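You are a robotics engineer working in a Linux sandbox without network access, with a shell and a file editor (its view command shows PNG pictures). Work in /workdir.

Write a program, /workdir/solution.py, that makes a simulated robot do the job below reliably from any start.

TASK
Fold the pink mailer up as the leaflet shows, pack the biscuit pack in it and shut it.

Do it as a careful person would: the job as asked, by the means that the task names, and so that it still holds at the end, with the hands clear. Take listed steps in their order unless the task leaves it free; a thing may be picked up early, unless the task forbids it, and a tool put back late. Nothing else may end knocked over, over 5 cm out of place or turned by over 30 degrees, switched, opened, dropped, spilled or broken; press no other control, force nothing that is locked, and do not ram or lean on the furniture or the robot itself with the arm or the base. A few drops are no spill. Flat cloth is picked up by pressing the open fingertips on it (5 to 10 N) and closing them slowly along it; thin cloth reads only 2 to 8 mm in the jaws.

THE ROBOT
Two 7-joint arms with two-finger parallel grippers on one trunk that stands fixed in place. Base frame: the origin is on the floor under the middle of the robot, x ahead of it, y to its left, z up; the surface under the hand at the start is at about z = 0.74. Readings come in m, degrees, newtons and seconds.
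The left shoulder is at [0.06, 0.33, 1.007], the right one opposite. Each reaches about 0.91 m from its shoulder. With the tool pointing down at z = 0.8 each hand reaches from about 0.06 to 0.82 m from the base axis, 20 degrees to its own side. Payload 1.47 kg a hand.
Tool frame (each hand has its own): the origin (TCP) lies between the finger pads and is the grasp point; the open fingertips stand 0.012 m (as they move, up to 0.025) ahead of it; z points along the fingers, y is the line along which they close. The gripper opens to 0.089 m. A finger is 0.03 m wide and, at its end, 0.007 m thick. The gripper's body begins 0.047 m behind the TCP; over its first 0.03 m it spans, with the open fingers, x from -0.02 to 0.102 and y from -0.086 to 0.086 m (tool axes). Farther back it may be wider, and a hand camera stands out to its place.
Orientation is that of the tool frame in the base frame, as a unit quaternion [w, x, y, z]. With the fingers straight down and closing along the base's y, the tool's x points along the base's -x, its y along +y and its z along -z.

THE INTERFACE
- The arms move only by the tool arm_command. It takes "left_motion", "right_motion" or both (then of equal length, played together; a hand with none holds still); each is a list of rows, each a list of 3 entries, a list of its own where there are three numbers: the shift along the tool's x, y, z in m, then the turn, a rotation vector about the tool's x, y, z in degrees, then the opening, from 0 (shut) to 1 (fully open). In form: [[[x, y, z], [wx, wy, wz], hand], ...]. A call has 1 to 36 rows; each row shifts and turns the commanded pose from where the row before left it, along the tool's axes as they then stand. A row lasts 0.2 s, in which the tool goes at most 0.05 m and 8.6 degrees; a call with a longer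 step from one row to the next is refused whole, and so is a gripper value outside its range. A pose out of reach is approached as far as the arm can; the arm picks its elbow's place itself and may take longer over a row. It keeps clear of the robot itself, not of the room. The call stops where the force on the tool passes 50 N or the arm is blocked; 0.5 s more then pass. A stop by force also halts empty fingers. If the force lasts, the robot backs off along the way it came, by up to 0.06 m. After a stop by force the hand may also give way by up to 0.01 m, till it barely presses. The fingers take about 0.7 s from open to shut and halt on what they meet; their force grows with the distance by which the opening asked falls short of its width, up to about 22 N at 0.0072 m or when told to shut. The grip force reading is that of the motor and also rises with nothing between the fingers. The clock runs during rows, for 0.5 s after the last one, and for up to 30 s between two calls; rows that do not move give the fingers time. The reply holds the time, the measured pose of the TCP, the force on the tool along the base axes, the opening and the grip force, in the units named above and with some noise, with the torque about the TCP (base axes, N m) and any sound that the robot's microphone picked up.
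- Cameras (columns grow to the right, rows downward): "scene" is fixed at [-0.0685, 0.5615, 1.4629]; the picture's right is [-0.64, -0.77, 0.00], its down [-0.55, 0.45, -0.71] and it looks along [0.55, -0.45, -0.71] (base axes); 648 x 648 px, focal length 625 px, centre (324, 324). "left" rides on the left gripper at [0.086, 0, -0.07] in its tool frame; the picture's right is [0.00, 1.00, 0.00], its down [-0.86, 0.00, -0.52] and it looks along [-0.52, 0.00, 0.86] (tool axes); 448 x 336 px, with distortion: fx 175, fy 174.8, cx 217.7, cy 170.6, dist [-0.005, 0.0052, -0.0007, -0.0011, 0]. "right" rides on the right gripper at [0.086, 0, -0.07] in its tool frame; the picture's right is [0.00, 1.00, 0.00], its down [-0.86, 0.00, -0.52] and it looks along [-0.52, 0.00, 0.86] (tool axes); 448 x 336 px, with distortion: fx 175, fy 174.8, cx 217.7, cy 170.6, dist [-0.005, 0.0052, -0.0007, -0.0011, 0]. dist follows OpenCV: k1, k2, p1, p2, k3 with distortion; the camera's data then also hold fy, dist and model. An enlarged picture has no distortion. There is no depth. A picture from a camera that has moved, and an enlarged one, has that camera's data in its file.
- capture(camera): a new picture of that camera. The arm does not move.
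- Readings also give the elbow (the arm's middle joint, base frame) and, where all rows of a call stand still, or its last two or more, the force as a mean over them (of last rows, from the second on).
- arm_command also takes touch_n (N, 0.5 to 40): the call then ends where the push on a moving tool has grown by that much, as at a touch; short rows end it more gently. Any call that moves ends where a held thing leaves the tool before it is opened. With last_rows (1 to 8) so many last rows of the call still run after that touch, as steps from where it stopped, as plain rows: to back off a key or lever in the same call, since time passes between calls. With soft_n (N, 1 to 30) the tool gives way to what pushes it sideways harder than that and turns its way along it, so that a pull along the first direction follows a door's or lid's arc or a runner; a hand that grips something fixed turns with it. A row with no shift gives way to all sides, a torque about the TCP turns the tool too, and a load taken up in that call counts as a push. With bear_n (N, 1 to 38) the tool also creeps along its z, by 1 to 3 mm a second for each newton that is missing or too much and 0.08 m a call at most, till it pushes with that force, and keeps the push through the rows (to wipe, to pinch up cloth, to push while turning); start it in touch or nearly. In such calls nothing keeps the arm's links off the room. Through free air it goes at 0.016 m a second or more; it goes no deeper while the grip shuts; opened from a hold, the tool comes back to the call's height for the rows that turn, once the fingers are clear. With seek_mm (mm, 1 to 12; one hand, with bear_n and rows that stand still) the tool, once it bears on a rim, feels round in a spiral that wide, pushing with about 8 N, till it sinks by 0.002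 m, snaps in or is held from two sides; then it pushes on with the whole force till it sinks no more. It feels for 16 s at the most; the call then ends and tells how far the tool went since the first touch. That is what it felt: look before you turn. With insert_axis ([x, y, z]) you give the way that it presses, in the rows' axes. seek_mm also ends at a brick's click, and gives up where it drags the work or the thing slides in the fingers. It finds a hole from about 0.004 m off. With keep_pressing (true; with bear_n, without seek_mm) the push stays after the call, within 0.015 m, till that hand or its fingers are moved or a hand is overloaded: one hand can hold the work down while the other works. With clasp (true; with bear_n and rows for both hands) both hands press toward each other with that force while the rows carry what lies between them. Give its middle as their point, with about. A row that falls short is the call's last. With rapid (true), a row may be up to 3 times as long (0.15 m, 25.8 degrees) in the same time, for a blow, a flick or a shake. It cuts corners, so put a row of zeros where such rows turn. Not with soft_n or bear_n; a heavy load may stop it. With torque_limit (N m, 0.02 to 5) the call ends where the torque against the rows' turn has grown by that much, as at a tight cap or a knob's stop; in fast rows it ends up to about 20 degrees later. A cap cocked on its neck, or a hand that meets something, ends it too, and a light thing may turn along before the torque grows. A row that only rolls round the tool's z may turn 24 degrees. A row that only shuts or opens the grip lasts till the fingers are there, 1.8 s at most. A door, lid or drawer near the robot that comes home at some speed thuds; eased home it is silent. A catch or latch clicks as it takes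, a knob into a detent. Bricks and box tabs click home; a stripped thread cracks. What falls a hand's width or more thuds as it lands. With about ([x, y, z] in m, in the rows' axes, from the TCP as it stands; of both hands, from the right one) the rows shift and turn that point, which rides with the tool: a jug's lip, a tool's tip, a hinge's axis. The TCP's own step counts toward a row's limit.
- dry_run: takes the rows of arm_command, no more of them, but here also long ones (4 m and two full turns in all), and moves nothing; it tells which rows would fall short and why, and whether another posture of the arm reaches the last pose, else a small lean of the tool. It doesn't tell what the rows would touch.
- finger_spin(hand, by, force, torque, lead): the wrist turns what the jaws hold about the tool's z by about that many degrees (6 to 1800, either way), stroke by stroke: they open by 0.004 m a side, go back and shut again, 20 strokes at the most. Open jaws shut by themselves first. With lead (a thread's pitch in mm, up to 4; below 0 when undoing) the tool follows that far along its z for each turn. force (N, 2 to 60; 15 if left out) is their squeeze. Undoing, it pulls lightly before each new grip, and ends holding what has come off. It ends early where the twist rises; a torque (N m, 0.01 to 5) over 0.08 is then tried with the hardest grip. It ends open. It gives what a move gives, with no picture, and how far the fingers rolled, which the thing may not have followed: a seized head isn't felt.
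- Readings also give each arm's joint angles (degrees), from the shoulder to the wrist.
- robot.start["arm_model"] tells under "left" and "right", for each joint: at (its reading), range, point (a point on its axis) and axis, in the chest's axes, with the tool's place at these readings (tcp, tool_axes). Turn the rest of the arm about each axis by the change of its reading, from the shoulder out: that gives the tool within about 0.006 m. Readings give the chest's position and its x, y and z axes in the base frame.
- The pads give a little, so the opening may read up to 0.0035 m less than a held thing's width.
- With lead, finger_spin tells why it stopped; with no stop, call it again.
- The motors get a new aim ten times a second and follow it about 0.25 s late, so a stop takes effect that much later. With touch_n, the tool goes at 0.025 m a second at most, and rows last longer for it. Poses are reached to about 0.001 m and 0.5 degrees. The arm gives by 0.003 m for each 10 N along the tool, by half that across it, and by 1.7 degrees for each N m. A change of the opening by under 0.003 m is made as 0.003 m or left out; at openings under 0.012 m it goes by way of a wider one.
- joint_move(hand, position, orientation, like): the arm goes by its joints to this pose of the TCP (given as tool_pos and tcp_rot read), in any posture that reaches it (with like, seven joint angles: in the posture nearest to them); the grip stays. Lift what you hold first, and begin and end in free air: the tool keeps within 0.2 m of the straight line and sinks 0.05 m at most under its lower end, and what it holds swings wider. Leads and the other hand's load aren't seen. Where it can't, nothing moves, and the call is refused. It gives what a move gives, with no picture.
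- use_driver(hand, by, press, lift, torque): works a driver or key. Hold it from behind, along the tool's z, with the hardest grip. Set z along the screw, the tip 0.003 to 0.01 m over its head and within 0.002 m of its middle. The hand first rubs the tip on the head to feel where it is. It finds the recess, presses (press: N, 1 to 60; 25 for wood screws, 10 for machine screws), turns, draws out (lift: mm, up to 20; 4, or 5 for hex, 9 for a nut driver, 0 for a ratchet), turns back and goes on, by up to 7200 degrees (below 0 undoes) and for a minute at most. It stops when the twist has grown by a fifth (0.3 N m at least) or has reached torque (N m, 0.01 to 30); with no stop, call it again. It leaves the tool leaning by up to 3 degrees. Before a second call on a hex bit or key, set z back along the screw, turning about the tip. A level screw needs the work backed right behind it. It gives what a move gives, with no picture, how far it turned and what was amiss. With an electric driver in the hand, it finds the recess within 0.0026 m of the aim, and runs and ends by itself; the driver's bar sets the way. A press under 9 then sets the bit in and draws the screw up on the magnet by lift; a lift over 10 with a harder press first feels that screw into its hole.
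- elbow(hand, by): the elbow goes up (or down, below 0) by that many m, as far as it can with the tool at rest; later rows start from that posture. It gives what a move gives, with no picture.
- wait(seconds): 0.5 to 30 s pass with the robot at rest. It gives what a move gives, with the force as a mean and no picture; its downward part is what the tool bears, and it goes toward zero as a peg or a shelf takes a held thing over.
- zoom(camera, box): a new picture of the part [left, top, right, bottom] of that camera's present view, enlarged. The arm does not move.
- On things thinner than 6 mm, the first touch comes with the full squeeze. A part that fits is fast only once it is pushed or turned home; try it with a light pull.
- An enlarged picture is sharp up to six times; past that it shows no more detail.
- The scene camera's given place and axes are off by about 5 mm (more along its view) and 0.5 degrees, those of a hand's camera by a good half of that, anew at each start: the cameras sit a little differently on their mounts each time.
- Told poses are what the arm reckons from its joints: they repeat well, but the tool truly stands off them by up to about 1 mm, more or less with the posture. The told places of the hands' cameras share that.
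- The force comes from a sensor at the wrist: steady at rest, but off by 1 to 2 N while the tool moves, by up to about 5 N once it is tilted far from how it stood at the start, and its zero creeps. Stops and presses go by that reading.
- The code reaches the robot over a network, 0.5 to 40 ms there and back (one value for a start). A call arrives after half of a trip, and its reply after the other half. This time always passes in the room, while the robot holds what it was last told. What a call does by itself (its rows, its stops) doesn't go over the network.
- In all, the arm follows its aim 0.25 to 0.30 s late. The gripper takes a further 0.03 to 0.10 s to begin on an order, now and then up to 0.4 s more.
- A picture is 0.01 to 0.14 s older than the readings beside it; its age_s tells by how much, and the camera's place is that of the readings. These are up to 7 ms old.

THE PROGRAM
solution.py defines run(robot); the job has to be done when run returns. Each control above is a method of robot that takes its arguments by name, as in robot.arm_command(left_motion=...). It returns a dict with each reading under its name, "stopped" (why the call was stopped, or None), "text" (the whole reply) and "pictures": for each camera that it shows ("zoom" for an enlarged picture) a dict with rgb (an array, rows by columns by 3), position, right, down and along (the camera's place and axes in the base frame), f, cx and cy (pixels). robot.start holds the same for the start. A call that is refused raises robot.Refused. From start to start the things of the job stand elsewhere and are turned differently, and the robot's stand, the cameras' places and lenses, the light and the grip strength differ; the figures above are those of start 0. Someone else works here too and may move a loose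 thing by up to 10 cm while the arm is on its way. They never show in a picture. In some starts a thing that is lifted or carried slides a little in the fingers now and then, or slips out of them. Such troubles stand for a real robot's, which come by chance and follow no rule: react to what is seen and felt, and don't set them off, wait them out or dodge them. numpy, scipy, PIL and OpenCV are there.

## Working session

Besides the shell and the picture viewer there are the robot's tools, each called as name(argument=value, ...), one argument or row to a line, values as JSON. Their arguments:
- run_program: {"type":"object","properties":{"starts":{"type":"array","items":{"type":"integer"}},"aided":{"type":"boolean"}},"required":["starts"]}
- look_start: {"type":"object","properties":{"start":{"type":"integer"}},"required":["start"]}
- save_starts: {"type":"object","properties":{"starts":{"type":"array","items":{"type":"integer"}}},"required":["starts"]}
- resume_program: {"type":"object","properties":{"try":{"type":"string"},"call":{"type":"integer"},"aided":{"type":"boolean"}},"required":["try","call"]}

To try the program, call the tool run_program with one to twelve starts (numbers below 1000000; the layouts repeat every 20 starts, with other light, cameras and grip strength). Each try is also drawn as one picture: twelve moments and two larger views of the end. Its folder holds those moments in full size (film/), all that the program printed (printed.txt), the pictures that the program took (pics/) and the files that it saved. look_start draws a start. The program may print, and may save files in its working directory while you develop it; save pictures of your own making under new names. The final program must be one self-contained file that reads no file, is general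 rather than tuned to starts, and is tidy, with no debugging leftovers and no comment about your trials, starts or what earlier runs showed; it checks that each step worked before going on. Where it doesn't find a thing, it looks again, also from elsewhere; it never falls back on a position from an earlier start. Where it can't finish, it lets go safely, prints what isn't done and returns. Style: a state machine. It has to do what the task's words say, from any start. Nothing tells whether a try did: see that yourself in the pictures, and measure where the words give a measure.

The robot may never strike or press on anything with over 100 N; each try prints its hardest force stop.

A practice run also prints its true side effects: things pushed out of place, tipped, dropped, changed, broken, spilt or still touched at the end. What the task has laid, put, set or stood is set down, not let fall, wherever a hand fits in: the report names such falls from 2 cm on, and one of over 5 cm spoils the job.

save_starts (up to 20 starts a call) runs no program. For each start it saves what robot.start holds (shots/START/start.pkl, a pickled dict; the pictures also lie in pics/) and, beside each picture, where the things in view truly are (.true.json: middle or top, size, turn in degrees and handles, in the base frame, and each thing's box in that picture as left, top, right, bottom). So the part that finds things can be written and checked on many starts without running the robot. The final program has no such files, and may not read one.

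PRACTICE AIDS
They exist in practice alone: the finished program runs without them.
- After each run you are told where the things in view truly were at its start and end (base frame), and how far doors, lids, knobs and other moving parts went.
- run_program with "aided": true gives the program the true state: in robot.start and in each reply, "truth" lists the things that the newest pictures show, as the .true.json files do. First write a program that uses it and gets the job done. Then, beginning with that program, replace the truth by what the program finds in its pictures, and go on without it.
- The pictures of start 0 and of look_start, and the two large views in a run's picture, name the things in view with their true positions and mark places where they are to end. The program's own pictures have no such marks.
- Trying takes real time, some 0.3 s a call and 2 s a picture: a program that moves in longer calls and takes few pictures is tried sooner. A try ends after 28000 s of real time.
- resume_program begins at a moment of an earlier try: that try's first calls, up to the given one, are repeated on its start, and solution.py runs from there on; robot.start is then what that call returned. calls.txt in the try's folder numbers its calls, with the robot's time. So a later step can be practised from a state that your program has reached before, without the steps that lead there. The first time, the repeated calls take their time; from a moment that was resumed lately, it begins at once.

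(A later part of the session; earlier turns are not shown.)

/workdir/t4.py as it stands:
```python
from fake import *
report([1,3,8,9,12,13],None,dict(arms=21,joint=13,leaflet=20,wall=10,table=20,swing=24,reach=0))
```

run_program(
  starts=[208,209,206,205],
  aided=true,
)

```text
start 208: the program ran to its end; ended at 137 s after 96 calls; force stops 0; side effects: mailer is still touched; picture: runs/093_start208/film.png
truly, at the start (base frame, m): pink mailer middle [0.312, 0.044, 0.741], turned -94.0 degrees; biscuit pack middle [0.453, -0.262, 0.75], turned -165.0 degrees; pink mailer inside top [0.316, 0.044, 0.743], turned -94.0 degrees; pink mailer left lid wing middle [0.475, 0.135, 0.741], turned to 0.0 degrees (shut 90.0, open 0.0); pink mailer lid middle [0.468, 0.034, 0.741], turned to -0.0 degrees (shut 90.0, open 0.0); pink mailer left back ear middle [0.397, 0.152, 0.741], turned to 0.0 degrees (shut 90.0, open 0.0); pink mailer back wall middle [0.391, 0.039, 0.741], turned to -0.0 degrees (shut 90.0, open 0.0); pink mailer right back ear middle [0.382, -0.073, 0.741], turned to 0.0 degrees (shut 90.0, open 0.0); pink mailer tuck flap middle [0.541, 0.029, 0.741], turned to -0.0 degrees (shut 90.0, open 0.0); pink mailer right lid wing middle [0.462, -0.067, 0.741], turned to 0.0 degrees (shut 90.0, open 0.0); pink mailer right inner wall middle [0.3, -0.134, 0.741], turned to 0.0 degrees (shut 90.0, open 0.0); pink mailer right wall top middle [0.302, -0.105, 0.741], turned to 0.0 degrees (shut 90.0, open 0.0); pink mailer left outer wall middle [0.32, 0.164, 0.741], turned to -0.0 degrees (shut 90.0, open 0.0); pink mailer right outer wall middle [0.304, -0.075, 0.741], turned to -0.0 degrees (shut 90.0, open 0.0); pink mailer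 left wall top middle [0.322, 0.194, 0.741], turned to 0.0 degrees (shut 90.0, open 0.0); pink mailer left inner wall middle [0.324, 0.223, 0.741], turned to 0.0 degrees (shut 90.0, open 0.0)
truly, at the end (base frame, m): pink mailer middle [0.321, 0.043, 0.741], turned -92.0 degrees; biscuit pack middle [0.453, -0.262, 0.75], turned -165.0 degrees; pink mailer inside top [0.325, 0.043, 0.743], turned -92.0 degrees; pink mailer left outer wall middle [0.326, 0.163, 0.742], turned to 0.4 degrees (shut 90.0, open 0.0); pink mailer left back ear middle [0.402, 0.153, 0.749], turned to 0.1 degrees (shut 90.0, open 0.0); pink mailer left wall top middle [0.327, 0.193, 0.742], turned to 0.0 degrees (shut 90.0, open 0.0); pink mailer back wall middle [0.399, 0.04, 0.75], turned to 18.1 degrees (shut 90.0, open 0.0); pink mailer left inner wall middle [0.328, 0.222, 0.742], turned to 0.0 degrees (shut 90.0, open 0.0); pink mailer left front ear middle [0.249, 0.159, 0.749], turned to 0.1 degrees (shut 90.0, open 0.0); pink mailer left lid wing middle [0.477, 0.138, 0.774], turned to 0.2 degrees (shut 90.0, open 0.0); pink mailer front wall middle [0.244, 0.046, 0.75], turned to 18.5 degrees (shut 90.0, open 0.0); pink mailer right front ear middle [0.24, -0.066, 0.75], turned to 0.0 degrees (shut 90.0, open 0.0); pink mailer lid middle [0.472, 0.037, 0.774], turned to -0.1 degrees (shut 90.0, open 0.0); pink mailer right outer wall middle [0.316, -0.077, 0.742], turned to 0.6 degrees (shut 90.0, open 0.0); pink mailer right wall top middle [0.315, -0.107, 0.742], turned to -0.0 degrees (shut 90.0, open 0.0); pink mailer right back ear middle [0.392, -0.073, 0.75], turned to 0.7 degrees (shut 90.0, open 0.0)
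truly, parts that move: pink mailer left lid wing turns from 90 (shut) to 0 (open) degrees: 0 at the start, 0 to 0.2 on the way, 0.2 at the end; pink mailer lid turns from 90 (shut) to 0 (open) degrees: -0 at the start, -0.1 to 0.2 on the way, -0.1 at the end; pink mailer left back ear turns from 90 (shut) to 0 (open) degrees: 0 at the start, 0 to 0.1 on the way, 0.1 at the end; pink mailer back wall turns from 90 (shut) to 0 (open) degrees: -0 at the start, -0 to 50.8 on the way, 18.1 at the end; pink mailer right back ear turns from 90 (shut) to 0 (open) degrees: 0 at the start, -0.3 to 0.7 on the way, 0.7 at the end; pink mailer tuck flap turns from 90 (shut) to 0 (open) degrees: -0 at the start, -0 to -0 on the way, -0 at the end; pink mailer right lid wing turns from 90 (shut) to 0 (open) degrees: 0 at the start, 0 to 0.4 on the way, 0.3 at the end; pink mailer right inner wall turns from 90 (shut) to 0 (open) degrees: 0 at the start, 0 to 0 on the way, -0 at the end

start 209: the program ran to its end; ended at 102 s after 71 calls; force stops 0; side effects: mailer is still touched; picture: runs/093_start209/film.png
truly, at the start (base frame, m): pink mailer middle [0.309, 0.113, 0.741], turned -87.0 degrees; biscuit pack middle [0.44, -0.208, 0.75], turned -22.0 degrees; pink mailer inside top [0.313, 0.114, 0.743], turned -87.0 degrees; pink mailer right lid wing middle [0.472, 0.021, 0.741], turned to 0.0 degrees (shut 90.0, open 0.0); pink mailer right back ear middle [0.393, 0.005, 0.741], turned to 0.0 degrees (shut 90.0, open 0.0); pink mailer right inner wall middle [0.319, -0.065, 0.741], turned to 0.0 degrees (shut 90.0, open 0.0); pink mailer right wall top middle [0.317, -0.036, 0.741], turned to 0.0 degrees (shut 90.0, open 0.0); pink mailer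 right outer wall middle [0.316, -0.006, 0.741], turned to -0.0 degrees (shut 90.0, open 0.0); pink mailer left back ear middle [0.381, 0.23, 0.741], turned to 0.0 degrees (shut 90.0, open 0.0); pink mailer left lid wing middle [0.461, 0.223, 0.741], turned to 0.0 degrees (shut 90.0, open 0.0); mailer leaflet middle [0.753, 0.014, 0.873], turned -89.0 degrees; pink mailer left outer wall middle [0.303, 0.233, 0.741], turned to -0.0 degrees (shut 90.0, open 0.0); pink mailer left wall top middle [0.302, 0.263, 0.741], turned to 0.0 degrees (shut 90.0, open 0.0); pink mailer left inner wall middle [0.3, 0.292, 0.741], turned to 0.0 degrees (shut 90.0, open 0.0); pink mailer back wall middle [0.388, 0.118, 0.741], turned to -0.0 degrees (shut 90.0, open 0.0); pink mailer lid middle [0.466, 0.122, 0.741], turned to -0.0 degrees (shut 90.0, open 0.0)
truly, at the end (base frame, m): pink mailer middle [0.308, 0.114, 0.741], turned -87.0 degrees; biscuit pack middle [0.44, -0.208, 0.75], turned -22.0 degrees; pink mailer inside top [0.312, 0.114, 0.743], turned -87.0 degrees; pink mailer left outer wall middle [0.301, 0.234, 0.742], turned to 0.4 degrees (shut 90.0, open 0.0); pink mailer left back ear middle [0.377, 0.231, 0.749], turned to 0.1 degrees (shut 90.0, open 0.0); pink mailer left wall top middle [0.299, 0.263, 0.742], turned to -0.0 degrees (shut 90.0, open 0.0); pink mailer back wall middle [0.386, 0.118, 0.75], turned to 18.3 degrees (shut 90.0, open 0.0); pink mailer left inner wall middle [0.297, 0.293, 0.742], turned to -0.0 degrees (shut 90.0, open 0.0); pink mailer left front ear middle [0.225, 0.222, 0.749], turned to -0.0 degrees (shut 90.0, open 0.0); pink mailer left lid wing middle [0.454, 0.224, 0.774], turned to 0.0 degrees (shut 90.0, open 0.0); pink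 mailer front wall middle [0.231, 0.109, 0.75], turned to 17.7 degrees (shut 90.0, open 0.0); pink mailer right front ear middle [0.238, -0.003, 0.749], turned to -0.0 degrees (shut 90.0, open 0.0); pink mailer lid middle [0.459, 0.123, 0.774], turned to -0.0 degrees (shut 90.0, open 0.0); pink mailer right outer wall middle [0.315, -0.006, 0.742], turned to 0.6 degrees (shut 90.0, open 0.0); pink mailer right wall top middle [0.317, -0.036, 0.742], turned to -0.0 degrees (shut 90.0, open 0.0); pink mailer right back ear middle [0.391, 0.006, 0.75], turned to 0.6 degrees (shut 90.0, open 0.0)
truly, parts that move: pink mailer right lid wing turns from 90 (shut) to 0 (open) degrees: 0 at the start, 0 to 0.3 on the way, 0.3 at the end; pink mailer right back ear turns from 90 (shut) to 0 (open) degrees: 0 at the start, -0.3 to 0.6 on the way, 0.6 at the end; pink mailer right inner wall turns from 90 (shut) to 0 (open) degrees: 0 at the start, 0 to 0 on the way, -0 at the end; pink mailer right wall top turns from 90 (shut) to 0 (open) degrees: 0 at the start, 0 to 0 on the way, -0 at the end; pink mailer right outer wall turns from 90 (shut) to 0 (open) degrees: -0 at the start, -0 to 4.6 on the way, 0.6 at the end; pink mailer left back ear turns from 90 (shut) to 0 (open) degrees: 0 at the start, 0 to 0.1 on the way, 0.1 at the end; pink mailer left lid wing turns from 90 (shut) to 0 (open) degrees: 0 at the start, 0 to 0 on the way, 0 at the end; pink mailer left outer wall turns from 90 (shut) to 0 (open) degrees: -0 at the start, -0 to 2.7 on the way, 0.4 at the end

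start 206: the program ran to its end; ended at 180 s after 126 calls; force stops 0; side effects: mailer is still touched; picture: runs/093_start206/film.png
truly, at the start (base frame, m): pink mailer middle [0.301, 0.161, 0.741], turned -91.0 degrees; biscuit pack middle [0.439, -0.167, 0.75], turned 147.0 degrees; pink mailer inside top [0.305, 0.161, 0.743], turned -91.0 degrees; pink mailer left back ear middle [0.381, 0.272, 0.741], turned to 0.0 degrees (shut 90.0, open 0.0); pink mailer left lid wing middle [0.46, 0.259, 0.741], turned to 0.0 degrees (shut 90.0, open 0.0); pink mailer left outer wall middle [0.303, 0.281, 0.741], turned to -0.0 degrees (shut 90.0, open 0.0); pink mailer left wall top middle [0.304, 0.311, 0.741], turned to 0.0 degrees (shut 90.0, open 0.0); pink mailer back wall middle [0.38, 0.159, 0.741], turned to -0.0 degrees (shut 90.0, open 0.0); pink mailer left inner wall middle [0.305, 0.34, 0.741], turned to 0.0 degrees (shut 90.0, open 0.0); pink mailer lid middle [0.457, 0.158, 0.741], turned to -0.0 degrees (shut 90.0, open 0.0); pink mailer left front ear middle [0.226, 0.275, 0.741], turned to -0.0 degrees (shut 90.0, open 0.0); pink mailer right inner wall middle [0.297, -0.018, 0.741], turned to 0.0 degrees (shut 90.0, open 0.0); pink mailer right back ear middle [0.376, 0.047, 0.741], turned to 0.0 degrees (shut 90.0, open 0.0); pink mailer right wall top middle [0.297, 0.011, 0.741], turned to 0.0 degrees (shut 90.0, open 0.0); pink mailer tuck flap middle [0.531, 0.156, 0.741], turned to -0.0 degrees (shut 90.0, open 0.0); pink mailer right outer wall middle [0.298, 0.041, 0.741], turned to -0.0 degrees (shut 90.0, open 0.0)
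truly, at the end (base frame, m): pink mailer middle [0.321, 0.157, 0.741], turned -90.0 degrees; biscuit pack middle [0.439, -0.167, 0.75], turned 147.0 degrees; pink mailer inside top [0.325, 0.157, 0.743], turned -90.0 degrees; pink mailer left outer wall middle [0.321, 0.277, 0.742], turned to 0.6 degrees (shut 90.0, open 0.0); pink mailer left back ear middle [0.397, 0.27, 0.75], turned to 0.1 degrees (shut 90.0, open 0.0); pink mailer left wall top middle [0.32, 0.307, 0.742], turned to -0.0 degrees (shut 90.0, open 0.0); pink mailer back wall middle [0.399, 0.157, 0.75], turned to 18.6 degrees (shut 90.0, open 0.0); pink mailer left inner wall middle [0.32, 0.336, 0.742], turned to -0.0 degrees (shut 90.0, open 0.0); pink mailer left front ear middle [0.244, 0.269, 0.75], turned to 0.0 degrees (shut 90.0, open 0.0); pink mailer left lid wing middle [0.472, 0.258, 0.775], turned to 0.1 degrees (shut 90.0, open 0.0); pink mailer front wall middle [0.243, 0.157, 0.75], turned to 19.1 degrees (shut 90.0, open 0.0); pink mailer right front ear middle [0.245, 0.044, 0.75], turned to 0.0 degrees (shut 90.0, open 0.0); pink mailer lid middle [0.472, 0.157, 0.775], turned to 0.0 degrees (shut 90.0, open 0.0); pink mailer right outer wall middle [0.321, 0.037, 0.742], turned to 0.7 degrees (shut 90.0, open 0.0); pink mailer right wall top middle [0.321, 0.007, 0.742], turned to -0.0 degrees (shut 90.0, open 0.0); pink mailer right back ear middle [0.397, 0.044, 0.75], turned to 0.7 degrees (shut 90.0, open 0.0)
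truly, parts that move: pink mailer left back ear turns from 90 (shut) to 0 (open) degrees: 0 at the start, 0 to 0.1 on the way, 0.1 at the end; pink mailer left lid wing turns from 90 (shut) to 0 (open) degrees: 0 at the start, 0 to 0.1 on the way, 0.1 at the end; pink mailer left outer wall turns from 90 (shut) to 0 (open) degrees: -0 at the start, -0 to 2.8 on the way, 0.6 at the end; pink mailer left wall top turns from 90 (shut) to 0 (open) degrees: 0 at the start, 0 to 0 on the way, -0 at the end; pink mailer back wall turns from 90 (shut) to 0 (open) degrees: -0 at the start, -0 to 51.2 on the way, 18.6 at the end; pink mailer left inner wall turns from 90 (shut) to 0 (open) degrees: 0 at the start, 0 to 0 on the way, -0 at the end; pink mailer lid turns from 90 (shut) to 0 (open) degrees: -0 at the start, -0 to 0.2 on the way, 0 at the end; pink mailer left front ear turns from 90 (shut) to 0 (open) degrees: -0 at the start, -0 to -0 on the way, 0 at the end

start 205: the program ran to its end; ended at 101 s after 74 calls; force stops 0; side effects: mailer is still touched; picture: runs/093_start205/film.png
truly, at the start (base frame, m): pink mailer middle [0.34, 0.161, 0.741], turned -86.0 degrees; biscuit pack middle [0.497, -0.123, 0.75], turned 128.0 degrees; pink mailer inside top [0.344, 0.161, 0.743], turned -86.0 degrees; pink mailer left back ear middle [0.41, 0.278, 0.741], turned to 0.0 degrees (shut 90.0, open 0.0); pink mailer left outer wall middle [0.332, 0.281, 0.741], turned to -0.0 degrees (shut 90.0, open 0.0); pink mailer left wall top middle [0.33, 0.31, 0.741], turned to 0.0 degrees (shut 90.0, open 0.0); pink mailer back wall middle [0.419, 0.166, 0.741], turned to -0.0 degrees (shut 90.0, open 0.0); pink mailer left lid wing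 middle [0.49, 0.272, 0.741], turned to 0.0 degrees (shut 90.0, open 0.0); pink mailer left inner wall middle [0.328, 0.34, 0.741], turned to 0.0 degrees (shut 90.0, open 0.0); pink mailer left front ear middle [0.255, 0.268, 0.741], turned to -0.0 degrees (shut 90.0, open 0.0); pink mailer lid middle [0.496, 0.171, 0.741], turned to -0.0 degrees (shut 90.0, open 0.0); pink mailer right inner wall middle [0.351, -0.018, 0.741], turned to 0.0 degrees (shut 90.0, open 0.0); pink mailer front wall middle [0.261, 0.156, 0.741], turned to -0.0 degrees (shut 90.0, open 0.0); pink mailer right wall top middle [0.349, 0.011, 0.741], turned to 0.0 degrees (shut 90.0, open 0.0); pink mailer right outer wall middle [0.347, 0.041, 0.741], turned to -0.0 degrees (shut 90.0, open 0.0); pink mailer tuck flap middle [0.569, 0.176, 0.741], turned to -0.0 degrees (shut 90.0, open 0.0)
truly, at the end (base frame, m): pink mailer middle [0.338, 0.161, 0.741], turned -86.0 degrees; biscuit pack middle [0.497, -0.123, 0.75], turned 128.0 degrees; pink mailer inside top [0.342, 0.162, 0.743], turned -86.0 degrees; pink mailer left outer wall middle [0.33, 0.281, 0.742], turned to 0.4 degrees (shut 90.0, open 0.0); pink mailer left back ear middle [0.406, 0.279, 0.749], turned to 0.0 degrees (shut 90.0, open 0.0); pink mailer left wall top middle [0.328, 0.311, 0.742], turned to -0.0 degrees (shut 90.0, open 0.0); pink mailer back wall middle [0.415, 0.167, 0.75], turned to 18.5 degrees (shut 90.0, open 0.0); pink mailer left inner wall middle [0.326, 0.34, 0.742], turned to -0.0 degrees (shut 90.0, open 0.0); pink mailer left front ear middle [0.254, 0.269, 0.75], turned to -0.0 degrees (shut 90.0, open 0.0); pink mailer left lid wing middle [0.482, 0.273, 0.775], turned to 0.0 degrees (shut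 90.0, open 0.0); pink mailer front wall middle [0.26, 0.156, 0.75], turned to 19.0 degrees (shut 90.0, open 0.0); pink mailer lid middle [0.488, 0.172, 0.774], turned to -0.0 degrees (shut 90.0, open 0.0); pink mailer right front ear middle [0.269, 0.044, 0.75], turned to 0.0 degrees (shut 90.0, open 0.0); pink mailer right outer wall middle [0.346, 0.042, 0.742], turned to 0.6 degrees (shut 90.0, open 0.0); pink mailer right wall top middle [0.348, 0.012, 0.742], turned to -0.0 degrees (shut 90.0, open 0.0); pink mailer right back ear middle [0.421, 0.054, 0.75], turned to 0.6 degrees (shut 90.0, open 0.0)
truly, parts that move: pink mailer left back ear turns from 90 (shut) to 0 (open) degrees: 0 at the start, 0 to 0.1 on the way, 0 at the end; pink mailer left outer wall turns from 90 (shut) to 0 (open) degrees: -0 at the start, -0 to 2.8 on the way, 0.4 at the end; pink mailer left wall top turns from 90 (shut) to 0 (open) degrees: 0 at the start, 0 to 0 on the way, -0 at the end; pink mailer back wall turns from 90 (shut) to 0 (open) degrees: -0 at the start, -0 to 51.1 on the way, 18.5 at the end; pink mailer left lid wing turns from 90 (shut) to 0 (open) degrees: 0 at the start, 0 to 0.1 on the way, 0 at the end; pink mailer left inner wall turns from 90 (shut) to 0 (open) degrees: 0 at the start, 0 to 0 on the way, -0 at the end; pink mailer left front ear turns from 90 (shut) to 0 (open) degrees: -0 at the start, -0 to -0 on the way, -0 at the end; pink mailer lid turns from 90 (shut) to 0 (open) degrees: -0 at the start, -0 to 0.2 on the way, -0 at the end
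```

```bash
cd /workdir && for s in 208 206 209; do echo "--- $s"; cut -c1-170 runs/093_start$s/log.txt; done
```

```text
--- 208
 search True 3 312 44 -4 e[0.7 0.7 -0. ] 2741/116 
== survey call 3 t=0
 calib 312 44 -4 e[1. -0.6 0.7] 2741/116 
== crease_back call 20 t=31
 look 32 312 44 -4 e[0.1 0. 0.6] 1124/384 F=-0+1 B=0-0
  give level None
 look 50 324 41 -3 e[-0.2 0.2 0.2] 1220/388 F=0-0 B=0-0
== crease_back call 50 t=71
 look 58 323 42 -3 e[0.8 -0.4 0.2] 1118/356 F=0+0 B=0+0
  give level 1.002770354586346
   63 [-110.1 -66.4  3. ] give [-0.6 -0.4 0. ] [2.2 -0.3 24.4] [0.1 -0.1 0.1] true [-0.8 0.4]
   65 [-105.6 -65.9  0.2] give [-6.6 0.1 0. ] [2.6 -0.4 23.8] [-13.8  1.1  4.4] true [-0.8 0.4]
 look 78 321 43 -3 e[0.3 -0.2 0.4] 1247/430 F=1+0 B=18+0
== crease_front call 78 t=113
 look 80 321 43 -3 e[0.3 -0.1 0.4] 1237/445 F=1+0 B=18+0
  give level 0.902770354586437
   85 [-108.9 -66.2  2.4] give [0.6 -0.2 -0.5] [3.3 -0.9 26.5] [0.1 -0.1 0.1] true [-0.3 0.1]
   87 [-104.5 -66.   0.2] give [-7.9 0.1 0.1] [4.2 -1.1 25.9] [-16.9 -0.3  6.6] true [0.7 0.2]
 look 96 321 43 -2 e[-0. -0.1 0.1] 1370/479 F=18+0 B=18+0
== fold_front call 96 t=136
end t=136 321 43 -2 t0 B=18 F=18
--- 206
 search True 3 301 161 -1 e[-0.7 3.6 -0.5] 2821/156 
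== survey call 3 t=0
 calib 301 161 -1 e[0.  0.2 -0.2] 2821/156 
== crease_back call 20 t=30
 look 31 301 161 -1 e[-0.1 -0.5 -0.3] 1160/342 F=-0+0 B=0-0
  give level None
 look 49 312 158 -1 e[-0.8 -0.  0.4] 1260/342 F=0+0 B=0-0
== crease_back call 49 t=70
 look 58 311 159 -1 e[0. -1.2 0.4] 1171/293 F=0+0 B=0-0
  give level None
 look 78 324 156 0 e[-0.6 -0.2 0. ] 1306/317 F=0-0 B=0-1
== crease_back call 78 t=110
 look 89 323 156 0 e[0.2 -0.2 0. ] 1159/340 F=0-0 B=0-0
  give level 0.902770354586437
   94 [-109.5 -66.4  2.8] give [-0.5 -0.4 -0.1] [4.1 0.5 26.6] [0.1 -0. -0.2] true [-0.2 0.2]
   96 [-105.1 -65.5  0.2] give [-7.3 0.5 0.1] [4.6 0.4 26.1] [-10.9 -2.4  5.7] true [-0.2 0.2]
 look 107 321 157 0 e[-0. -0.7 -0.1] 1278/350 F=1-1 B=19-0
== crease_front call 107 t=154
 look 109 321 157 0 e[-0.1 -0.6 -0.1] 1246/376 F=1-1 B=19-0
  give level 0.8027703545864142
   115 [-108.5 -66.3  3.2] give [0.4 -0.3 0.4] [4.7 -1.2 27. ] [0.2 -0.2 -0.1] true [0.1 0.6]
   117 [-104.5 -65.9  0.2] give [-8.4 0.1 0.2] [5.1 -1.1 26.6] [-12.1 -2.3  4.3] true [0.1 0.6]
 look 126 321 157 0 e[-0.5 -0.2 0.1] 1394/328 F=19+0 B=19-0
== fold_front call 126 t=180
end t=180 321 157 0 t0 B=19 F=19
--- 209
 search True 3 309 113 3 e[3.  0.8 -0. ] 1909/128 
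== survey call 3 t=0
 calib 309 113 3 e[0.8 0.5 -0.2] 1909/128 
== crease_back call 20 t=31
 look 30 309 114 3 e[0.6 -1.3 -0.2] 1127/282 F=-0+0 B=0-0
  give level 0.3027703545864142
   36 [-108.8 -66.2  2.7] give [0.1 -0.1 0.4] [1.8 -0.2 26.5] [0.1 0.4 0. ] true [-0.6 1.3]
   38 [-104.8 -65.3  0.9] give [-5.9 0.7 1.3] [1.9 -0.3 26.1] [-10.  0.5  5.2] true [-0.6 1.3]
 look 50 308 114 3 e[0.2 -1.1 -0.2] 1229/364 F=1-1 B=18-0
== crease_front call 50 t=74
 look 52 308 114 3 e[0.1 -1.3 -0.2] 1222/397 F=1-0 B=18-0
  give level -0.19722964541358579
   59 [-109.7 -66.   1.7] give [-0.7 0. -0.1] [3.3 -1. 28. ] [0.3 0.1 0.3] true [-0.1 1.3]
   61 [-104.4 -65.   0.2] give [-8.2 1.  1.2] [3.3 -0.9 27.3] [-13.2 -0.3  8.1] true [-0.1 1.3]
 look 71 308 114 3 e[-0.4 -1.1 0.2] 1309/427 F=18-1 B=18-0
== fold_front call 71 t=102
end t=102 308 114 3 t0 B=18 F=18
```

```bash
cd /workdir && export OMP_NUM_THREADS=1 && grep -n -A32 '^== pack' runs/091_start208/log.txt | cut -c1-200 | head -70; (time python t4.py) 2>&1 | tail
```

```text
77:== pack call 328 t=637
78- pack 332 right [249.5 -400.2] 197 0.75 true [453. -262. 750.] -165 e[4.7 0.9] 2
79- pack 335 right [246.9 -403.3] 197 0.86 true [453. -262. 750.] -165 e[1.1 -0.8] 2
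80- pack 337 right [246.7 -403.2] 197 0.84 true [453. -262. 750.] -165 e[1. -0.6] 2
81- look 345 391 205 -24 e[1.8 0.2 0.3] 1113/171 L=-25-1 T=55+2
82- STOP 348 stopped in row 4 (right hand): the held thing left the tool; the commanded pose is now the measured one
83-Setback in "pack": stopped in row 4 (right hand): the held thing left the tool; the commanded pose is now the measured one
84- search True 356 391 205 -24 e[5.1 0.7 0.3] 651/388 B=90+1 F=90+17 LO=90+1 LW=95-37 L=-25-1 RO=90-0 RW=94-0 T=55+1
85- look 362 391 205 -24 e[0.4 0.4 0.2] 2531/479 RO=90+2 RW=94+0 F=90+1 T=55+2 B=90+0 LO=90+2 L=-25-1 LW=95+1
86:== pack call 366 t=727
87- pack 371 right [ 54.1 -227.9] 247 0.85 true [347. -25. 750.] -114 e[2.2 -0.2] 1
88- pack 374 right [ 52.8 -228.5] 246 0.86 true [347. -25. 750.] -114 e[0.8 -0.1] 0
89- pack 376 right [ 52.8 -228.5] 246 0.84 true [347. -25. 750.] -114 e[0.8 -0.2] 0
90- look 384 391 205 -24 e[1.6 0.2 0.3] 1118/173 L=-25-1 T=55+2
91- pack 389 right [-23.  2.1] 246 0.81 true [371. 214. 822.] -114 e[1.3 1.7] 0
92-== check_pack call 392 t=770
93- look 398 394 204 -25 e[1.1 -0.  0.9] 2508/473 L=-26-1 T=55+2
94- pack 399 left [-5.1 -1.7] 246 0.83 true [389. 205. 753.] -114 e[0.6 -1. ] 0
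95- pack 400 right [-6.8 0.2] 246 0.80 true [389. 205. 753.] -114 e[-0.2 1.5] 0
96-== shut call 400 t=776
97- look 402 394 204 -25 e[1.1 -0.  0.9] 2522/452 L=-26-1 T=55+2
98-== press_lid call 414 t=810
99- look 419 389 205 -25 e[1.1 0.7 0.9] 2952/267 L=86+2 T=94+14?
100-  press [-26.2 -0.1 53.1] [-1.6 0.2 8.9] 91.5
101- look 426 389 205 -25 e[0.9 0.3 0.9] 3007/216 L=92+2 T=88+26?
102-The mailer is folded, packed and shut.
103-end t=845 389 205 -25 t0 B=91 F=89 LBE=90 LFE=89 LI=98 LO=90 LT=81 LW=95 L=92 RBE=90 RFE=90 RI=98 RO=90 RT=81 RW=94 T=88

real	0m52.300s
user	1m40.574s
sys	0m0.151s
```

```bash
cd /workdir && cat src/p2.py
```

```text
# ---------------------------------------------------------------- pictures

def rim_points(panel, outline, sense=1):
    """Points every 6 mm along an outline, with the directions that lead away from the pink."""
    corners = np.array(outline, np.float32)
    sense *= np.sign(cv2.contourArea(corners, True))
    for start, line in zip(corners, np.roll(corners, -1, 0) - corners):
        length = np.linalg.norm(line)
        count = round(length / 6)
        for part in range(count):
            yield (NAMES.index(panel), *(start + line * (part + 0.5) / count), 0,
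                   sense * line[1] / length, -sense * line[0] / length, 0)


def chart_blank():
    """Which panel each spot of the flat blank belongs to, in half millimetres."""
    chart = np.full((760, 860), -1, np.int8)
    for index, outline in [*enumerate(panel.outline for panel in PANELS.values()), *((-1, slot) for slot in SLOTS)]:
        cv2.fillPoly(chart, [np.round((np.array(outline)[:, ::-1] + [215, 120]) * 2).astype(int)], index)
    return chart


def panel_at(u, v):
    return CHART[np.clip(2 * u + 240.5, 0, 759).astype(int), np.clip(2 * v + 430.5, 0, 859).astype(int)]


CHART = chart_blank()
CARD_RIMS = [*(row for name, panel in PANELS.items() for row in rim_points(name, panel.outline)),
             *(row for slot in SLOTS for row in rim_points('base', slot, -1))]
PRINT_RIMS = [row for radius, sense in ((25.9, -1), (11.9, 1)) for row in rim_points(
    'lid', [(156.6, 46.3) + radius * bearing(a)[:2] for a in np.linspace(0, 360, round(radius), False)], sense)]
RIM_PANEL, RIM, RIM_OUTWARD = np.split(np.array(CARD_RIMS + PRINT_RIMS), [1, 4], 1)
RIM_PANEL = RIM_PANEL.ravel().astype(int)
RIM_PRINTED = np.arange(len(RIM)) >= len(CARD_RIMS)
RIM_CUT = panel_at(*(RIM + RIM_OUTWARD).T[:2]) < 0
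Edges = namedtuple('Edges', 'index flat pixels outward length depth')


class Picture:
    """An undistorted picture, its camera, and the edges in it at which pink ends."""

    def __init__(self, camera, data):
        self.camera, self.rgb = camera, data['rgb'].astype(np.float32)
        self.place = np.array(data['position']) * 1000
        self.axes = np.transpose([data['right'], data['down'], data['along']])
        self.f, self.centre = data['f'], np.array([data['cx'], data['cy']]) - 0.5
        self.size = np.array(self.rgb.shape[1::-1])
        pink = cv2.GaussianBlur(self.rgb @ np.float32([0.5, -1, 0.5]), (0, 0), 1)
        light = cv2.GaussianBlur(self.rgb.mean(2), (0, 0), 4) + 25
        self.pink = pink / light
        self.fall = -np.dstack(np.gradient(pink)[::-1]) / light[..., None]
        colour = cv2.GaussianBlur(self.rgb[..., 0] - self.rgb[..., 1:].min(2), (0, 0), 2) / light
        self.coloured = np.clip((colour - 0.12) / 0.12, 0.2, 1)
        if camera in SIDE:
            own_hand = np.arange(self.size[1]) > self.centre[1] + 0.72 * self.f
            self.coloured[own_hand] = 0
        self.maps = {}

    def pose(self, seat):
        """The camera's true place and axes, given its seat: a shift and a turn off the told ones."""
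        return self.place + self.axes @ seat[:3], self.axes @ turn(seat[3:], 1)

    def project(self, seen):
        return seen[..., :2] / np.maximum(seen[..., 2:], 1) * self.f + self.centre

    def rays(self, pixels):
        return np.c_[(pixels - self.centre) / self.f, np.ones(len(pixels))]

    def in_the_open(self, pixels):
        """Near 1 on card or wood, low where the black and white robot may be in the way."""
        return self.coloured[tuple(np.clip(pixels + 0.5, 0, self.size - 1).astype(int).T[::-1])]

    def match(self, pixels, outward, slack):
        """How clearly pink ends within slack pixels of these places, in about these directions."""
        if slack not in self.maps:
            fall = -np.dstack(np.gradient(np.clip(self.pink, 0.03, 0.19))[::-1])
            steep = np.linalg.norm(fall, axis=2)
            clear = np.clip((steep - 0.008) / 0.014, 0, 1)
            disc = cv2.getStructuringElement(cv2.MORPH_ELLIPSE, (2 * slack + 1,) * 2)
            self.maps[slack] = np.pad([
                cv2.dilate(cv2.blur(clear * (fall @ np.float32(cos_sin(15 * k)) > 0.95 * steep), (3, 3)), disc)
                for k in range(24)], ((0, 0), (1, 1), (1, 1)))
        x, y = np.moveaxis(np.clip(pixels + 1.5, 0, self.size + 1).astype(int), -1, 0)
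        way = np.round(np.arctan2(outward[..., 1], outward[..., 0]) * 12 / np.pi).astype(int) % 24
        return self.maps[slack][way, y, x]

    def nearest_edge(self, pixels, outward, slack):
        """How far along these directions pink really ends, and how clearly it does."""
        steps = np.arange(-slack - 1, slack + 1.1, 0.5)
        spots = (pixels[:, None] + steps[:, None] * outward[:, None]).astype(np.float32)
        fall = cv2.remap(self.fall, spots, None, cv2.INTER_LINEAR)
        along = (fall * outward[:, None]).sum(2)
        left, middle, right = along[:, :-2], along[:, 1:-1], along[:, 2:]
        peak = (middle >= left) & (middle > right) & (middle > 0.85 * np.linalg.norm(fall, axis=2)[:, 1:-1])
        clear = np.clip((middle - 0.01) / 0.015, 0, 1) * peak
        best = np.arange(len(pixels)), np.argmax(clear * np.exp(-(steps[1:-1] / slack) ** 2), 1)
        finer = 0.25 * (left - right)[best] / np.minimum((left + right - 2 * middle)[best], -1e-9)
        return steps[1:-1][best[1]] + np.clip(finer, -0.25, 0.25), clear[best]


# ---------------------------------------------------------------- fitting the mailer to pictures

SWEEPS = {'front': (-4, 125, 3), 'back': (-3, 120, 1.5), 'lid': (-50, 97, 1.5), 'tuck': (-12, 125, 3),
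          'ear': (-36, 130, 4), 'wing': (-16, 130, 4), 'outer': (-2, 97, 2), 'top': (0, 100, 3), 'inner': (0, 110, 4)}


def branch(crease):
    """The panels that move with a crease."""
    return [crease] + [name for child in CREASES if PANELS[child].parent == crease for name in branch(child)]


def leeway(place, creases, seat):
    """How far the mailer's place, its creases and the cameras' seats may stray in a fit."""
    return {'x': place, 'y': place, 'heading': place / 3, 'rock': 0.2, 'roll': 0.5,
            **{crease: 8 if crease in creases else 1 for crease in CREASES},
            **{(camera, k): seat if k < 3 else seat / 8 for camera in CAMERAS for k in range(6)}}


class Fit:
    """The mailer's place and crease angles, and the cameras' seats, that explain some pictures.

    A half folded blank can also rock on its back crease, so that it lies on its lid end,
    and a box that is held by one wall can roll a little onto either side.
    """

    def __init__(self, pictures, mailer, seats):
        self.pictures = pictures
        x, y, _ = mailer.origin
        self.state = dict(x=x, y=y, heading=mailer.heading, rock=0, roll=0, **mailer.angles)
        self.state.update({(camera, k): seats[camera][k] for camera in CAMERAS for k in range(6)})

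    @staticmethod
    def seat(state, camera):
        return np.array([state[camera, k] for k in range(6)])

    def frames(self, state):
        """Per picture, the rotations and shifts that take the flat panels into the camera's frame."""
        bends, shifts = map(np.array, zip(*fold(state).values()))
        tilt, level = turn([state['roll'], state['rock'], 0], 1), turn(Z, state['heading'])
        origin = [state['x'], state['y'], TABLE + 93 * abs(tilt[2, 1])] + level @ (52.5 * (X - tilt[:, 0]))
        frames = []
        for picture in self.pictures:
            place, axes = picture.pose(self.seat(state, picture.camera))
            whole = axes.T @ level @ tilt
            frames.append((whole @ bends, shifts @ whole.T + (origin - place) @ axes))
        return frames

    @staticmethod
    def seen(frame, index, flat):
        axes, shifts = frame
        return np.einsum('nij,nj->ni', axes[RIM_PANEL[index]], flat) + shifts[RIM_PANEL[index]]

    def edges(self, picture, frame, margin=3):
        """The rim points in sight at which pink should end: at the room, a cut edge or the print."""
        axes, shifts = frame
        eye = -np.einsum('pji,pj->pi', axes, shifts) - CARD / 2 * Z
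        facing = np.sign(eye[RIM_PANEL, 2])[:, None] * Z
        index, flat = np.arange(len(RIM)), RIM + CARD / 2 * (Z + facing)
        seen = self.seen(frame, index, flat)
        pixels = picture.project(seen)
        keep = ((seen[:, 2] > 50) & np.all((pixels > margin) & (pixels < picture.size - 1 - margin), 1)
                & ~(RIM_PRINTED & (facing[:, 2] > 0)))
        index, flat, pixels, depth, facing = index[keep], flat[keep], pixels[keep], seen[keep, 2], facing[keep]
        along, out, through = (picture.project(self.seen(frame, index, flat + way)) - pixels for way in (
            np.cross(Z, RIM_OUTWARD[index]), RIM_OUTWARD[index], -CARD * facing))
        length = 6 * np.linalg.norm(along, axis=1)
        outward = along[:, ::-1] * [6, -6] / (length[:, None] + 1e-9)
        outward *= np.sign((outward * out).sum(1))[:, None]
        cut = RIM_CUT[index] & ((through * outward).sum(1) > 1.8)
        near = Edges(index, flat, pixels, outward, np.minimum(length, 9), depth)
        far = near._replace(flat=flat - CARD * facing, pixels=pixels + through, outward=-outward)
        edges = Edges(*(np.r_[a, b[cut]] for a, b in zip(near, far)))

        def first_hit(pixels):
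            rays = picture.rays(pixels) @ axes
            reach, panels = -eye[:, 2:] / (rays[..., 2] + 1e-12), np.arange(len(PANELS))[:, None]
            hit = panel_at(eye[:, :1] + reach * rays[..., 0], eye[:, 1:2] + reach * rays[..., 1]) == panels
            return np.where(hit & (reach > 0) & (RIM_PANEL[edges.index] != panels), reach, np.inf).min(0)

        inside, outside = first_hit(edges.pixels - 2 * edges.outward), first_hit(edges.pixels + 2 * edges.outward)
        count = len(index)
        keep = (np.minimum(inside, outside) > edges.depth - 1) & np.r_[
            cut | RIM_PRINTED[index] | np.isinf(outside[:count]), np.isfinite(inside[count:])]
        edges = Edges(*(part[keep] for part in edges))
        crowd = np.maximum(0, 1 - cdist(edges.pixels, edges.pixels) / 9) * (edges.outward @ edges.outward.T > 0.8)
        return edges._replace(length=edges.length / np.maximum(1, crowd @ edges.length / 9))

    def score(self, state):
        """The length of rim that the pictures confirm, less some for rim that they refute."""
        total = 0
        for picture, frame in zip(self.pictures, self.frames(state)):
            edges = self.edges(picture, frame)
            match = picture.match(edges.pixels, edges.outward, 2)
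            total += edges.length @ (match - np.maximum(0, 0.6 - match) * picture.in_the_open(edges.pixels))
        return total

    def choose(self, changes):
        """Take on the best of some changes to the state, if any is for the better."""
        self.state = max(({**self.state, **change} for change in [{}, *changes]), key=self.score)

    def slide(self, reach, swing, step, slack):
        """Shift and turn the whole mailer to where most of its rims meet edges; tells how far that was."""
        s = self.state
        grid = np.arange(-reach, reach + 1, step)
        shifts = np.array([(s['x'] + x, s['y'] + y, 0) for x in grid for y in grid])
        twists = np.linspace(-swing, swing, 2 * round(2.5 * swing / step) + 1)
        scores = np.zeros((len(twists), len(shifts)))
        for picture, frame in zip(self.pictures, self.frames(s)):
            edges = self.edges(picture, frame, -2 * reach)
            place, axes = picture.pose(self.seat(s, picture.camera))
            points = self.seen(frame, edges.index, edges.flat) @ axes.T + place - [s['x'], s['y'], 0]
            beyond = edges.outward @ axes[:, :2].T
            for row, twist in zip(scores, twists):
                pixels = picture.project((shifts - place)[:, None] @ axes + points @ turn(Z, twist).T @ axes)
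                row += picture.match(pixels, beyond @ turn(Z, twist).T @ axes, slack) @ edges.length
        n, k = np.unravel_index(scores.argmax(), scores.shape)
        self.state = {**s, 'x': shifts[k, 0], 'y': shifts[k, 1], 'heading': s['heading'] + twists[n]}
        return np.linalg.norm([*shifts[k, :2] - [s['x'], s['y']], 2 * twists[n]])

    def sweep(self, creases, seat):
        """Try each crease through its whole range, beginning from the expected and from other shapes."""
        start, results = self.state, []
        chained = [c for c in creases if PANELS[c].parent in creases or len(set(branch(c)) & set(creases)) > 1]
        for guess in [{}] + [dict.fromkeys(chained, angle) for angle in (0, 45) if chained]:
            self.state = {**start, **guess}
            for _ in range(2):
                for crease in sorted(creases, key=CREASES.index):
                    angles = np.arange(*SWEEPS[crease.split()[-1]])
                    self.choose({crease: angle} for angle in angles)
                    if crease == 'back':
                        self.choose({'back': a, 'rock': rock} for a in angles[(angles > 0) & (angles < 40)]
                                    for rock in (0, a))
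                self.refine(leeway(4, creases, seat), (4, 3, 2))
            results.append(self.state)
        self.state = max(results, key=lambda state: self.score(state) + 15 * (state is results[0]))

    def refine(self, spread, slacks=(5, 3, 2, 2)):
        """Draw the rims onto the nearest edges; spread tells how far each unknown may plausibly stray."""
        names, sigma = list(spread), np.array(list(spread.values()))
        start = np.array([self.state[name] for name in names])
        change = np.zeros(len(names))

        def state_at(change):
            return {**self.state, **dict(zip(names, start + sigma * change))}

        for slack in slacks:
            frames = self.frames(state_at(change))
            found = [self.edges(*pair) for pair in zip(self.pictures, frames)]
            found = [(n, edges) for n, edges in enumerate(found) if len(edges.index)]
            if not found:
                return

            def offsets(frames):
                return np.concatenate([((self.pictures[n].project(self.seen(frames[n], e.index, e.flat)) - e.pixels)
                                        * e.outward).sum(1) for n, e in found])

            slopes = np.transpose([offsets(self.frames(state_at(change + 1e-3 * unit))) * 1e3
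                                   for unit in np.eye(len(names))])
            gaps, clear = np.hstack([self.pictures[n].nearest_edge(e.pixels, e.outward, slack) for n, e in found])
            noise = np.concatenate([np.hypot(0.6, 0.5 * self.pictures[n].f / e.depth) for n, e in found])
            trust = clear * np.concatenate([e.length for _, e in found]) / 24 / noise ** 2
            step = np.zeros(len(names))
            for _ in range(5):
                weights = trust / (1 + ((gaps - slopes @ step) / (0.4 * slack * noise)) ** 2)
                step = np.linalg.solve(slopes.T * weights @ slopes + np.eye(len(names)),
                                       slopes.T @ (weights * gaps) - change)
            change += step
        self.state = state_at(change)

    def evidence(self):
        """Per picture and panel, the length of rim that is confirmed and the length that is refuted."""
        lengths = np.zeros((2, len(self.pictures), len(PANELS)))
        for n, (picture, frame) in enumerate(zip(self.pictures, self.frames(self.state))):
            edges = self.edges(picture, frame)
            if len(edges.index):
                gaps, clear = picture.nearest_edge(edges.pixels, edges.outward, 2)
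                found = (abs(gaps) < np.hypot(1, picture.f / edges.depth)) & (clear > 0.3)
                for row, share in zip(lengths, (found, ~found * picture.in_the_open(edges.pixels))):
                    np.add.at(row[n], RIM_PANEL[edges.index], edges.length * share)
        return lengths

    def support(self):
        """How well the pictures bear the fit out; one in which the mailer is hidden does not count."""
        confirmed, refuted = self.evidence().sum(2)
        return np.maximum(0, confirmed - 1.6 * refuted).sum()

    def confirmed(self, creases):
        """The angles of these creases; not a number for one whose panels are not seen to be there."""
        lengths, angles = self.evidence().sum(1), {}
        for crease in creases:
            confirmed, refuted = lengths[:, [NAMES.index(name) for name in branch(crease)]].sum(1)
            angles[crease] = self.state[crease] if confirmed > 15 + 0.7 * refuted else np.nan
        return angles

    def tell(self, mailer):
        mailer.put(self.state['x'], self.state['y'], self.state['heading'])
        mailer.angles.update({crease: self.state[crease] for crease in CREASES})


# ---------------------------------------------------------------- the pack

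def draw_pack():
    """Points on the pack and their pinkness: a pink, a brown and a green ring, and a green label."""
    along, across = (grid.ravel() for grid in np.mgrid[-60:61:3, -21:22:3])
    ring = [np.hypot(along - middle, across) for middle in (-39, 0, 39)]
    label = (along > 8) & (along < 31)
    pink = np.select([label, *((radius > 5) & (radius < 17) for radius in ring)], [-1.1, 1, 0.2, -0.9])
    return np.c_[along, across, np.where(label, 21, 13)], pink


PACK_POINTS, PACK_PATTERN = draw_pack()
Pack = namedtuple('Pack', 'centre along likeness')


def pack_likeness(pink):
    """Correlation of sampled pinkness with the pack's, over its whole length and over each end."""
    total = 0
    for part in (abs(PACK_POINTS[:, 0]) < 65, PACK_POINTS[:, 0] < 0, PACK_POINTS[:, 0] >= 0):
        pattern = PACK_PATTERN[part] - PACK_PATTERN[part].mean()
        total += pink[:, part] @ pattern / part.sum() / pattern.std() / np.hypot(pink[:, part].std(1), 0.02)
    return total / 3


def match_pack(picture, seat, floor):
    """The best match for the pack, lying level on a height, round the green patches of a picture."""
    place, axes = picture.pose(seat)
    _, _, stats, middles = cv2.connectedComponentsWithStats((picture.pink < -0.13).astype(np.uint8))
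    best = Pack(None, None, 0)

    def match(centre, reach, step, bearings):
        grid = np.arange(-reach, reach + 0.1, step)
        found = []
        for along in bearings:
            centres = centre(along) + np.array([(x, y, 0) for x in grid for y in grid])
            pixels = picture.project((centres[:, None] + PACK_POINTS @ turn(Z, along).T - place) @ axes)
            pink = np.clip(cv2.remap(picture.pink, pixels.astype(np.float32), None, cv2.INTER_LINEAR), -0.3, 0.3)
            likeness = pack_likeness(pink)
            found.append(Pack(centres[likeness.argmax()], along, likeness.max()))
        return max(found, key=lambda pack: pack.likeness)

    for patch in 1 + np.argsort(-stats[1:, cv2.CC_STAT_AREA])[:4]:
        ray = axes @ picture.rays(middles[patch][None])[0]
        green = place + ray * (floor + 17 - place[2]) / min(ray[2], -0.1) - 17 * Z
        rough = match(lambda along: green - 29 * bearing(along), 12, 4, range(0, 360, 10))
        fine = match(lambda along: rough.centre, 4, 1, rough.along + np.arange(-10, 11))
        best = max(best, fine, key=lambda pack: pack.likeness)
    return best


# ---------------------------------------------------------------- the eyes

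class Eyes:
    """Takes pictures, and keeps the knowledge of the mailer and of the cameras' seats up to date."""

    def __init__(self, robot, arms):
        self.robot, self.arms = robot, arms
        self.seats = {camera: np.zeros(6) for camera in CAMERAS}
        self.lenses = {}
        for camera, data in robot.start['pictures'].items():
            place, axes = np.array(data['position']) * 1000, np.transpose([data['right'], data['down'], data['along']])
            if camera in SIDE:
                place, axes = (place - arms.point(camera)) @ arms.axes(camera), arms.axes(camera).T @ axes
            self.lenses[camera] = place, axes, data['f'], (data['cx'], data['cy']), data['rgb'].shape[1::-1]

    def view(self, camera, points=None):
        """An enlarged picture of the part of the view that holds these points, or of all of it."""
        place, axes, f, centre, size = self.lenses[camera]
        box = whole = np.r_[0, 0, size]
        if points is not None:
            if camera in SIDE:
                points = (points - self.arms.point(camera)) @ self.arms.axes(camera)
            seen = (points - place) @ axes
            pixels = seen[:, :2] / np.maximum(seen[:, 2:], 1) * f + centre
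            box = np.clip(np.r_[pixels.min(0) - 25, pixels.max(0) + 25], 0, [*size, *size])
        box = box if min(box[2:] - box[:2]) > 60 else whole
        return Picture(camera, self.robot.zoom(camera=camera, box=box.astype(int).tolist())['pictures']['zoom'])

    def search(self, mailer, creases):
        """Look for the mailer with all cameras, near its last place and then far round it."""
        pictures = [self.view(camera) for camera in CAMERAS]
        for reach in (24, 240):
            fit = Fit(pictures, mailer, self.seats)
            fit.slide(reach, 60, 12, 6)
            fit.refine(leeway(15, (), 1), (8, 6, 4))
            fit.sweep(creases, 3)
            if fit.support() > 300:
                fit.tell(mailer)
                return True
        return False

    def calibrate(self, mailer, pictures):
        """Learn from pictures of the flat blank, taken from all round, how the cameras really sit."""
        fit = Fit(pictures, mailer, dict.fromkeys(CAMERAS, np.zeros(6)))
        fit.refine({**leeway(10, (), 4), **dict.fromkeys([*CREASES, 'roll'], 0.2)}, (8, 8, 6, 6, 5, 5))
        confirmed, refuted = fit.evidence().sum(2)
        if np.any((confirmed < refuted + 100) & [picture.camera in SIDE for picture in pictures]):
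            raise Setback('the views of the blank do not agree')
        self.seats = {camera: fit.seat(fit.state, camera) for camera in CAMERAS}
        fit.tell(mailer)

    def measure(self, mailer, cameras, creases):
        """Find the mailer's exact place and the angles of some creases."""
        pictures = [self.view(camera, mailer.corners()) for camera in cameras]
        fits = [Fit(pictures, mailer, self.seats) for _ in range(2)]
        if fits[1].slide(12, 6, 3, 2) < 4:
            del fits[1]
        for fit in fits:
            fit.refine(leeway(4, (), 0.4), (6, 4, 3))
            fit.sweep(creases, 0.4)
        fit = max(fits, key=lambda fit: fit.score(fit.state))
        if fit.support() < 150:
            raise Setback('the mailer is not as it was expected')
        fit.tell(mailer)
        return fit.confirmed(creases)

    def find_pack(self, camera, floor=TABLE, near=None):
        """The pack as one camera sees it, or None."""
        around = None if near is None else near + 90 * np.array([X, -X, Y, -Y])
        pack = match_pack(self.view(camera, around), self.seats[camera], floor)
        return pack if pack.likeness > 0.62 else None
```

```bash
cd /workdir && ./F && awk 'length>120' solution.py | wc -l && cp solution.py final_094.py && rm -rf src_094 && cp -r src src_094 && python -m pyflakes solution.py 2>&1 | head
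```

```text
0
python3.13: No module named pyflakes
```

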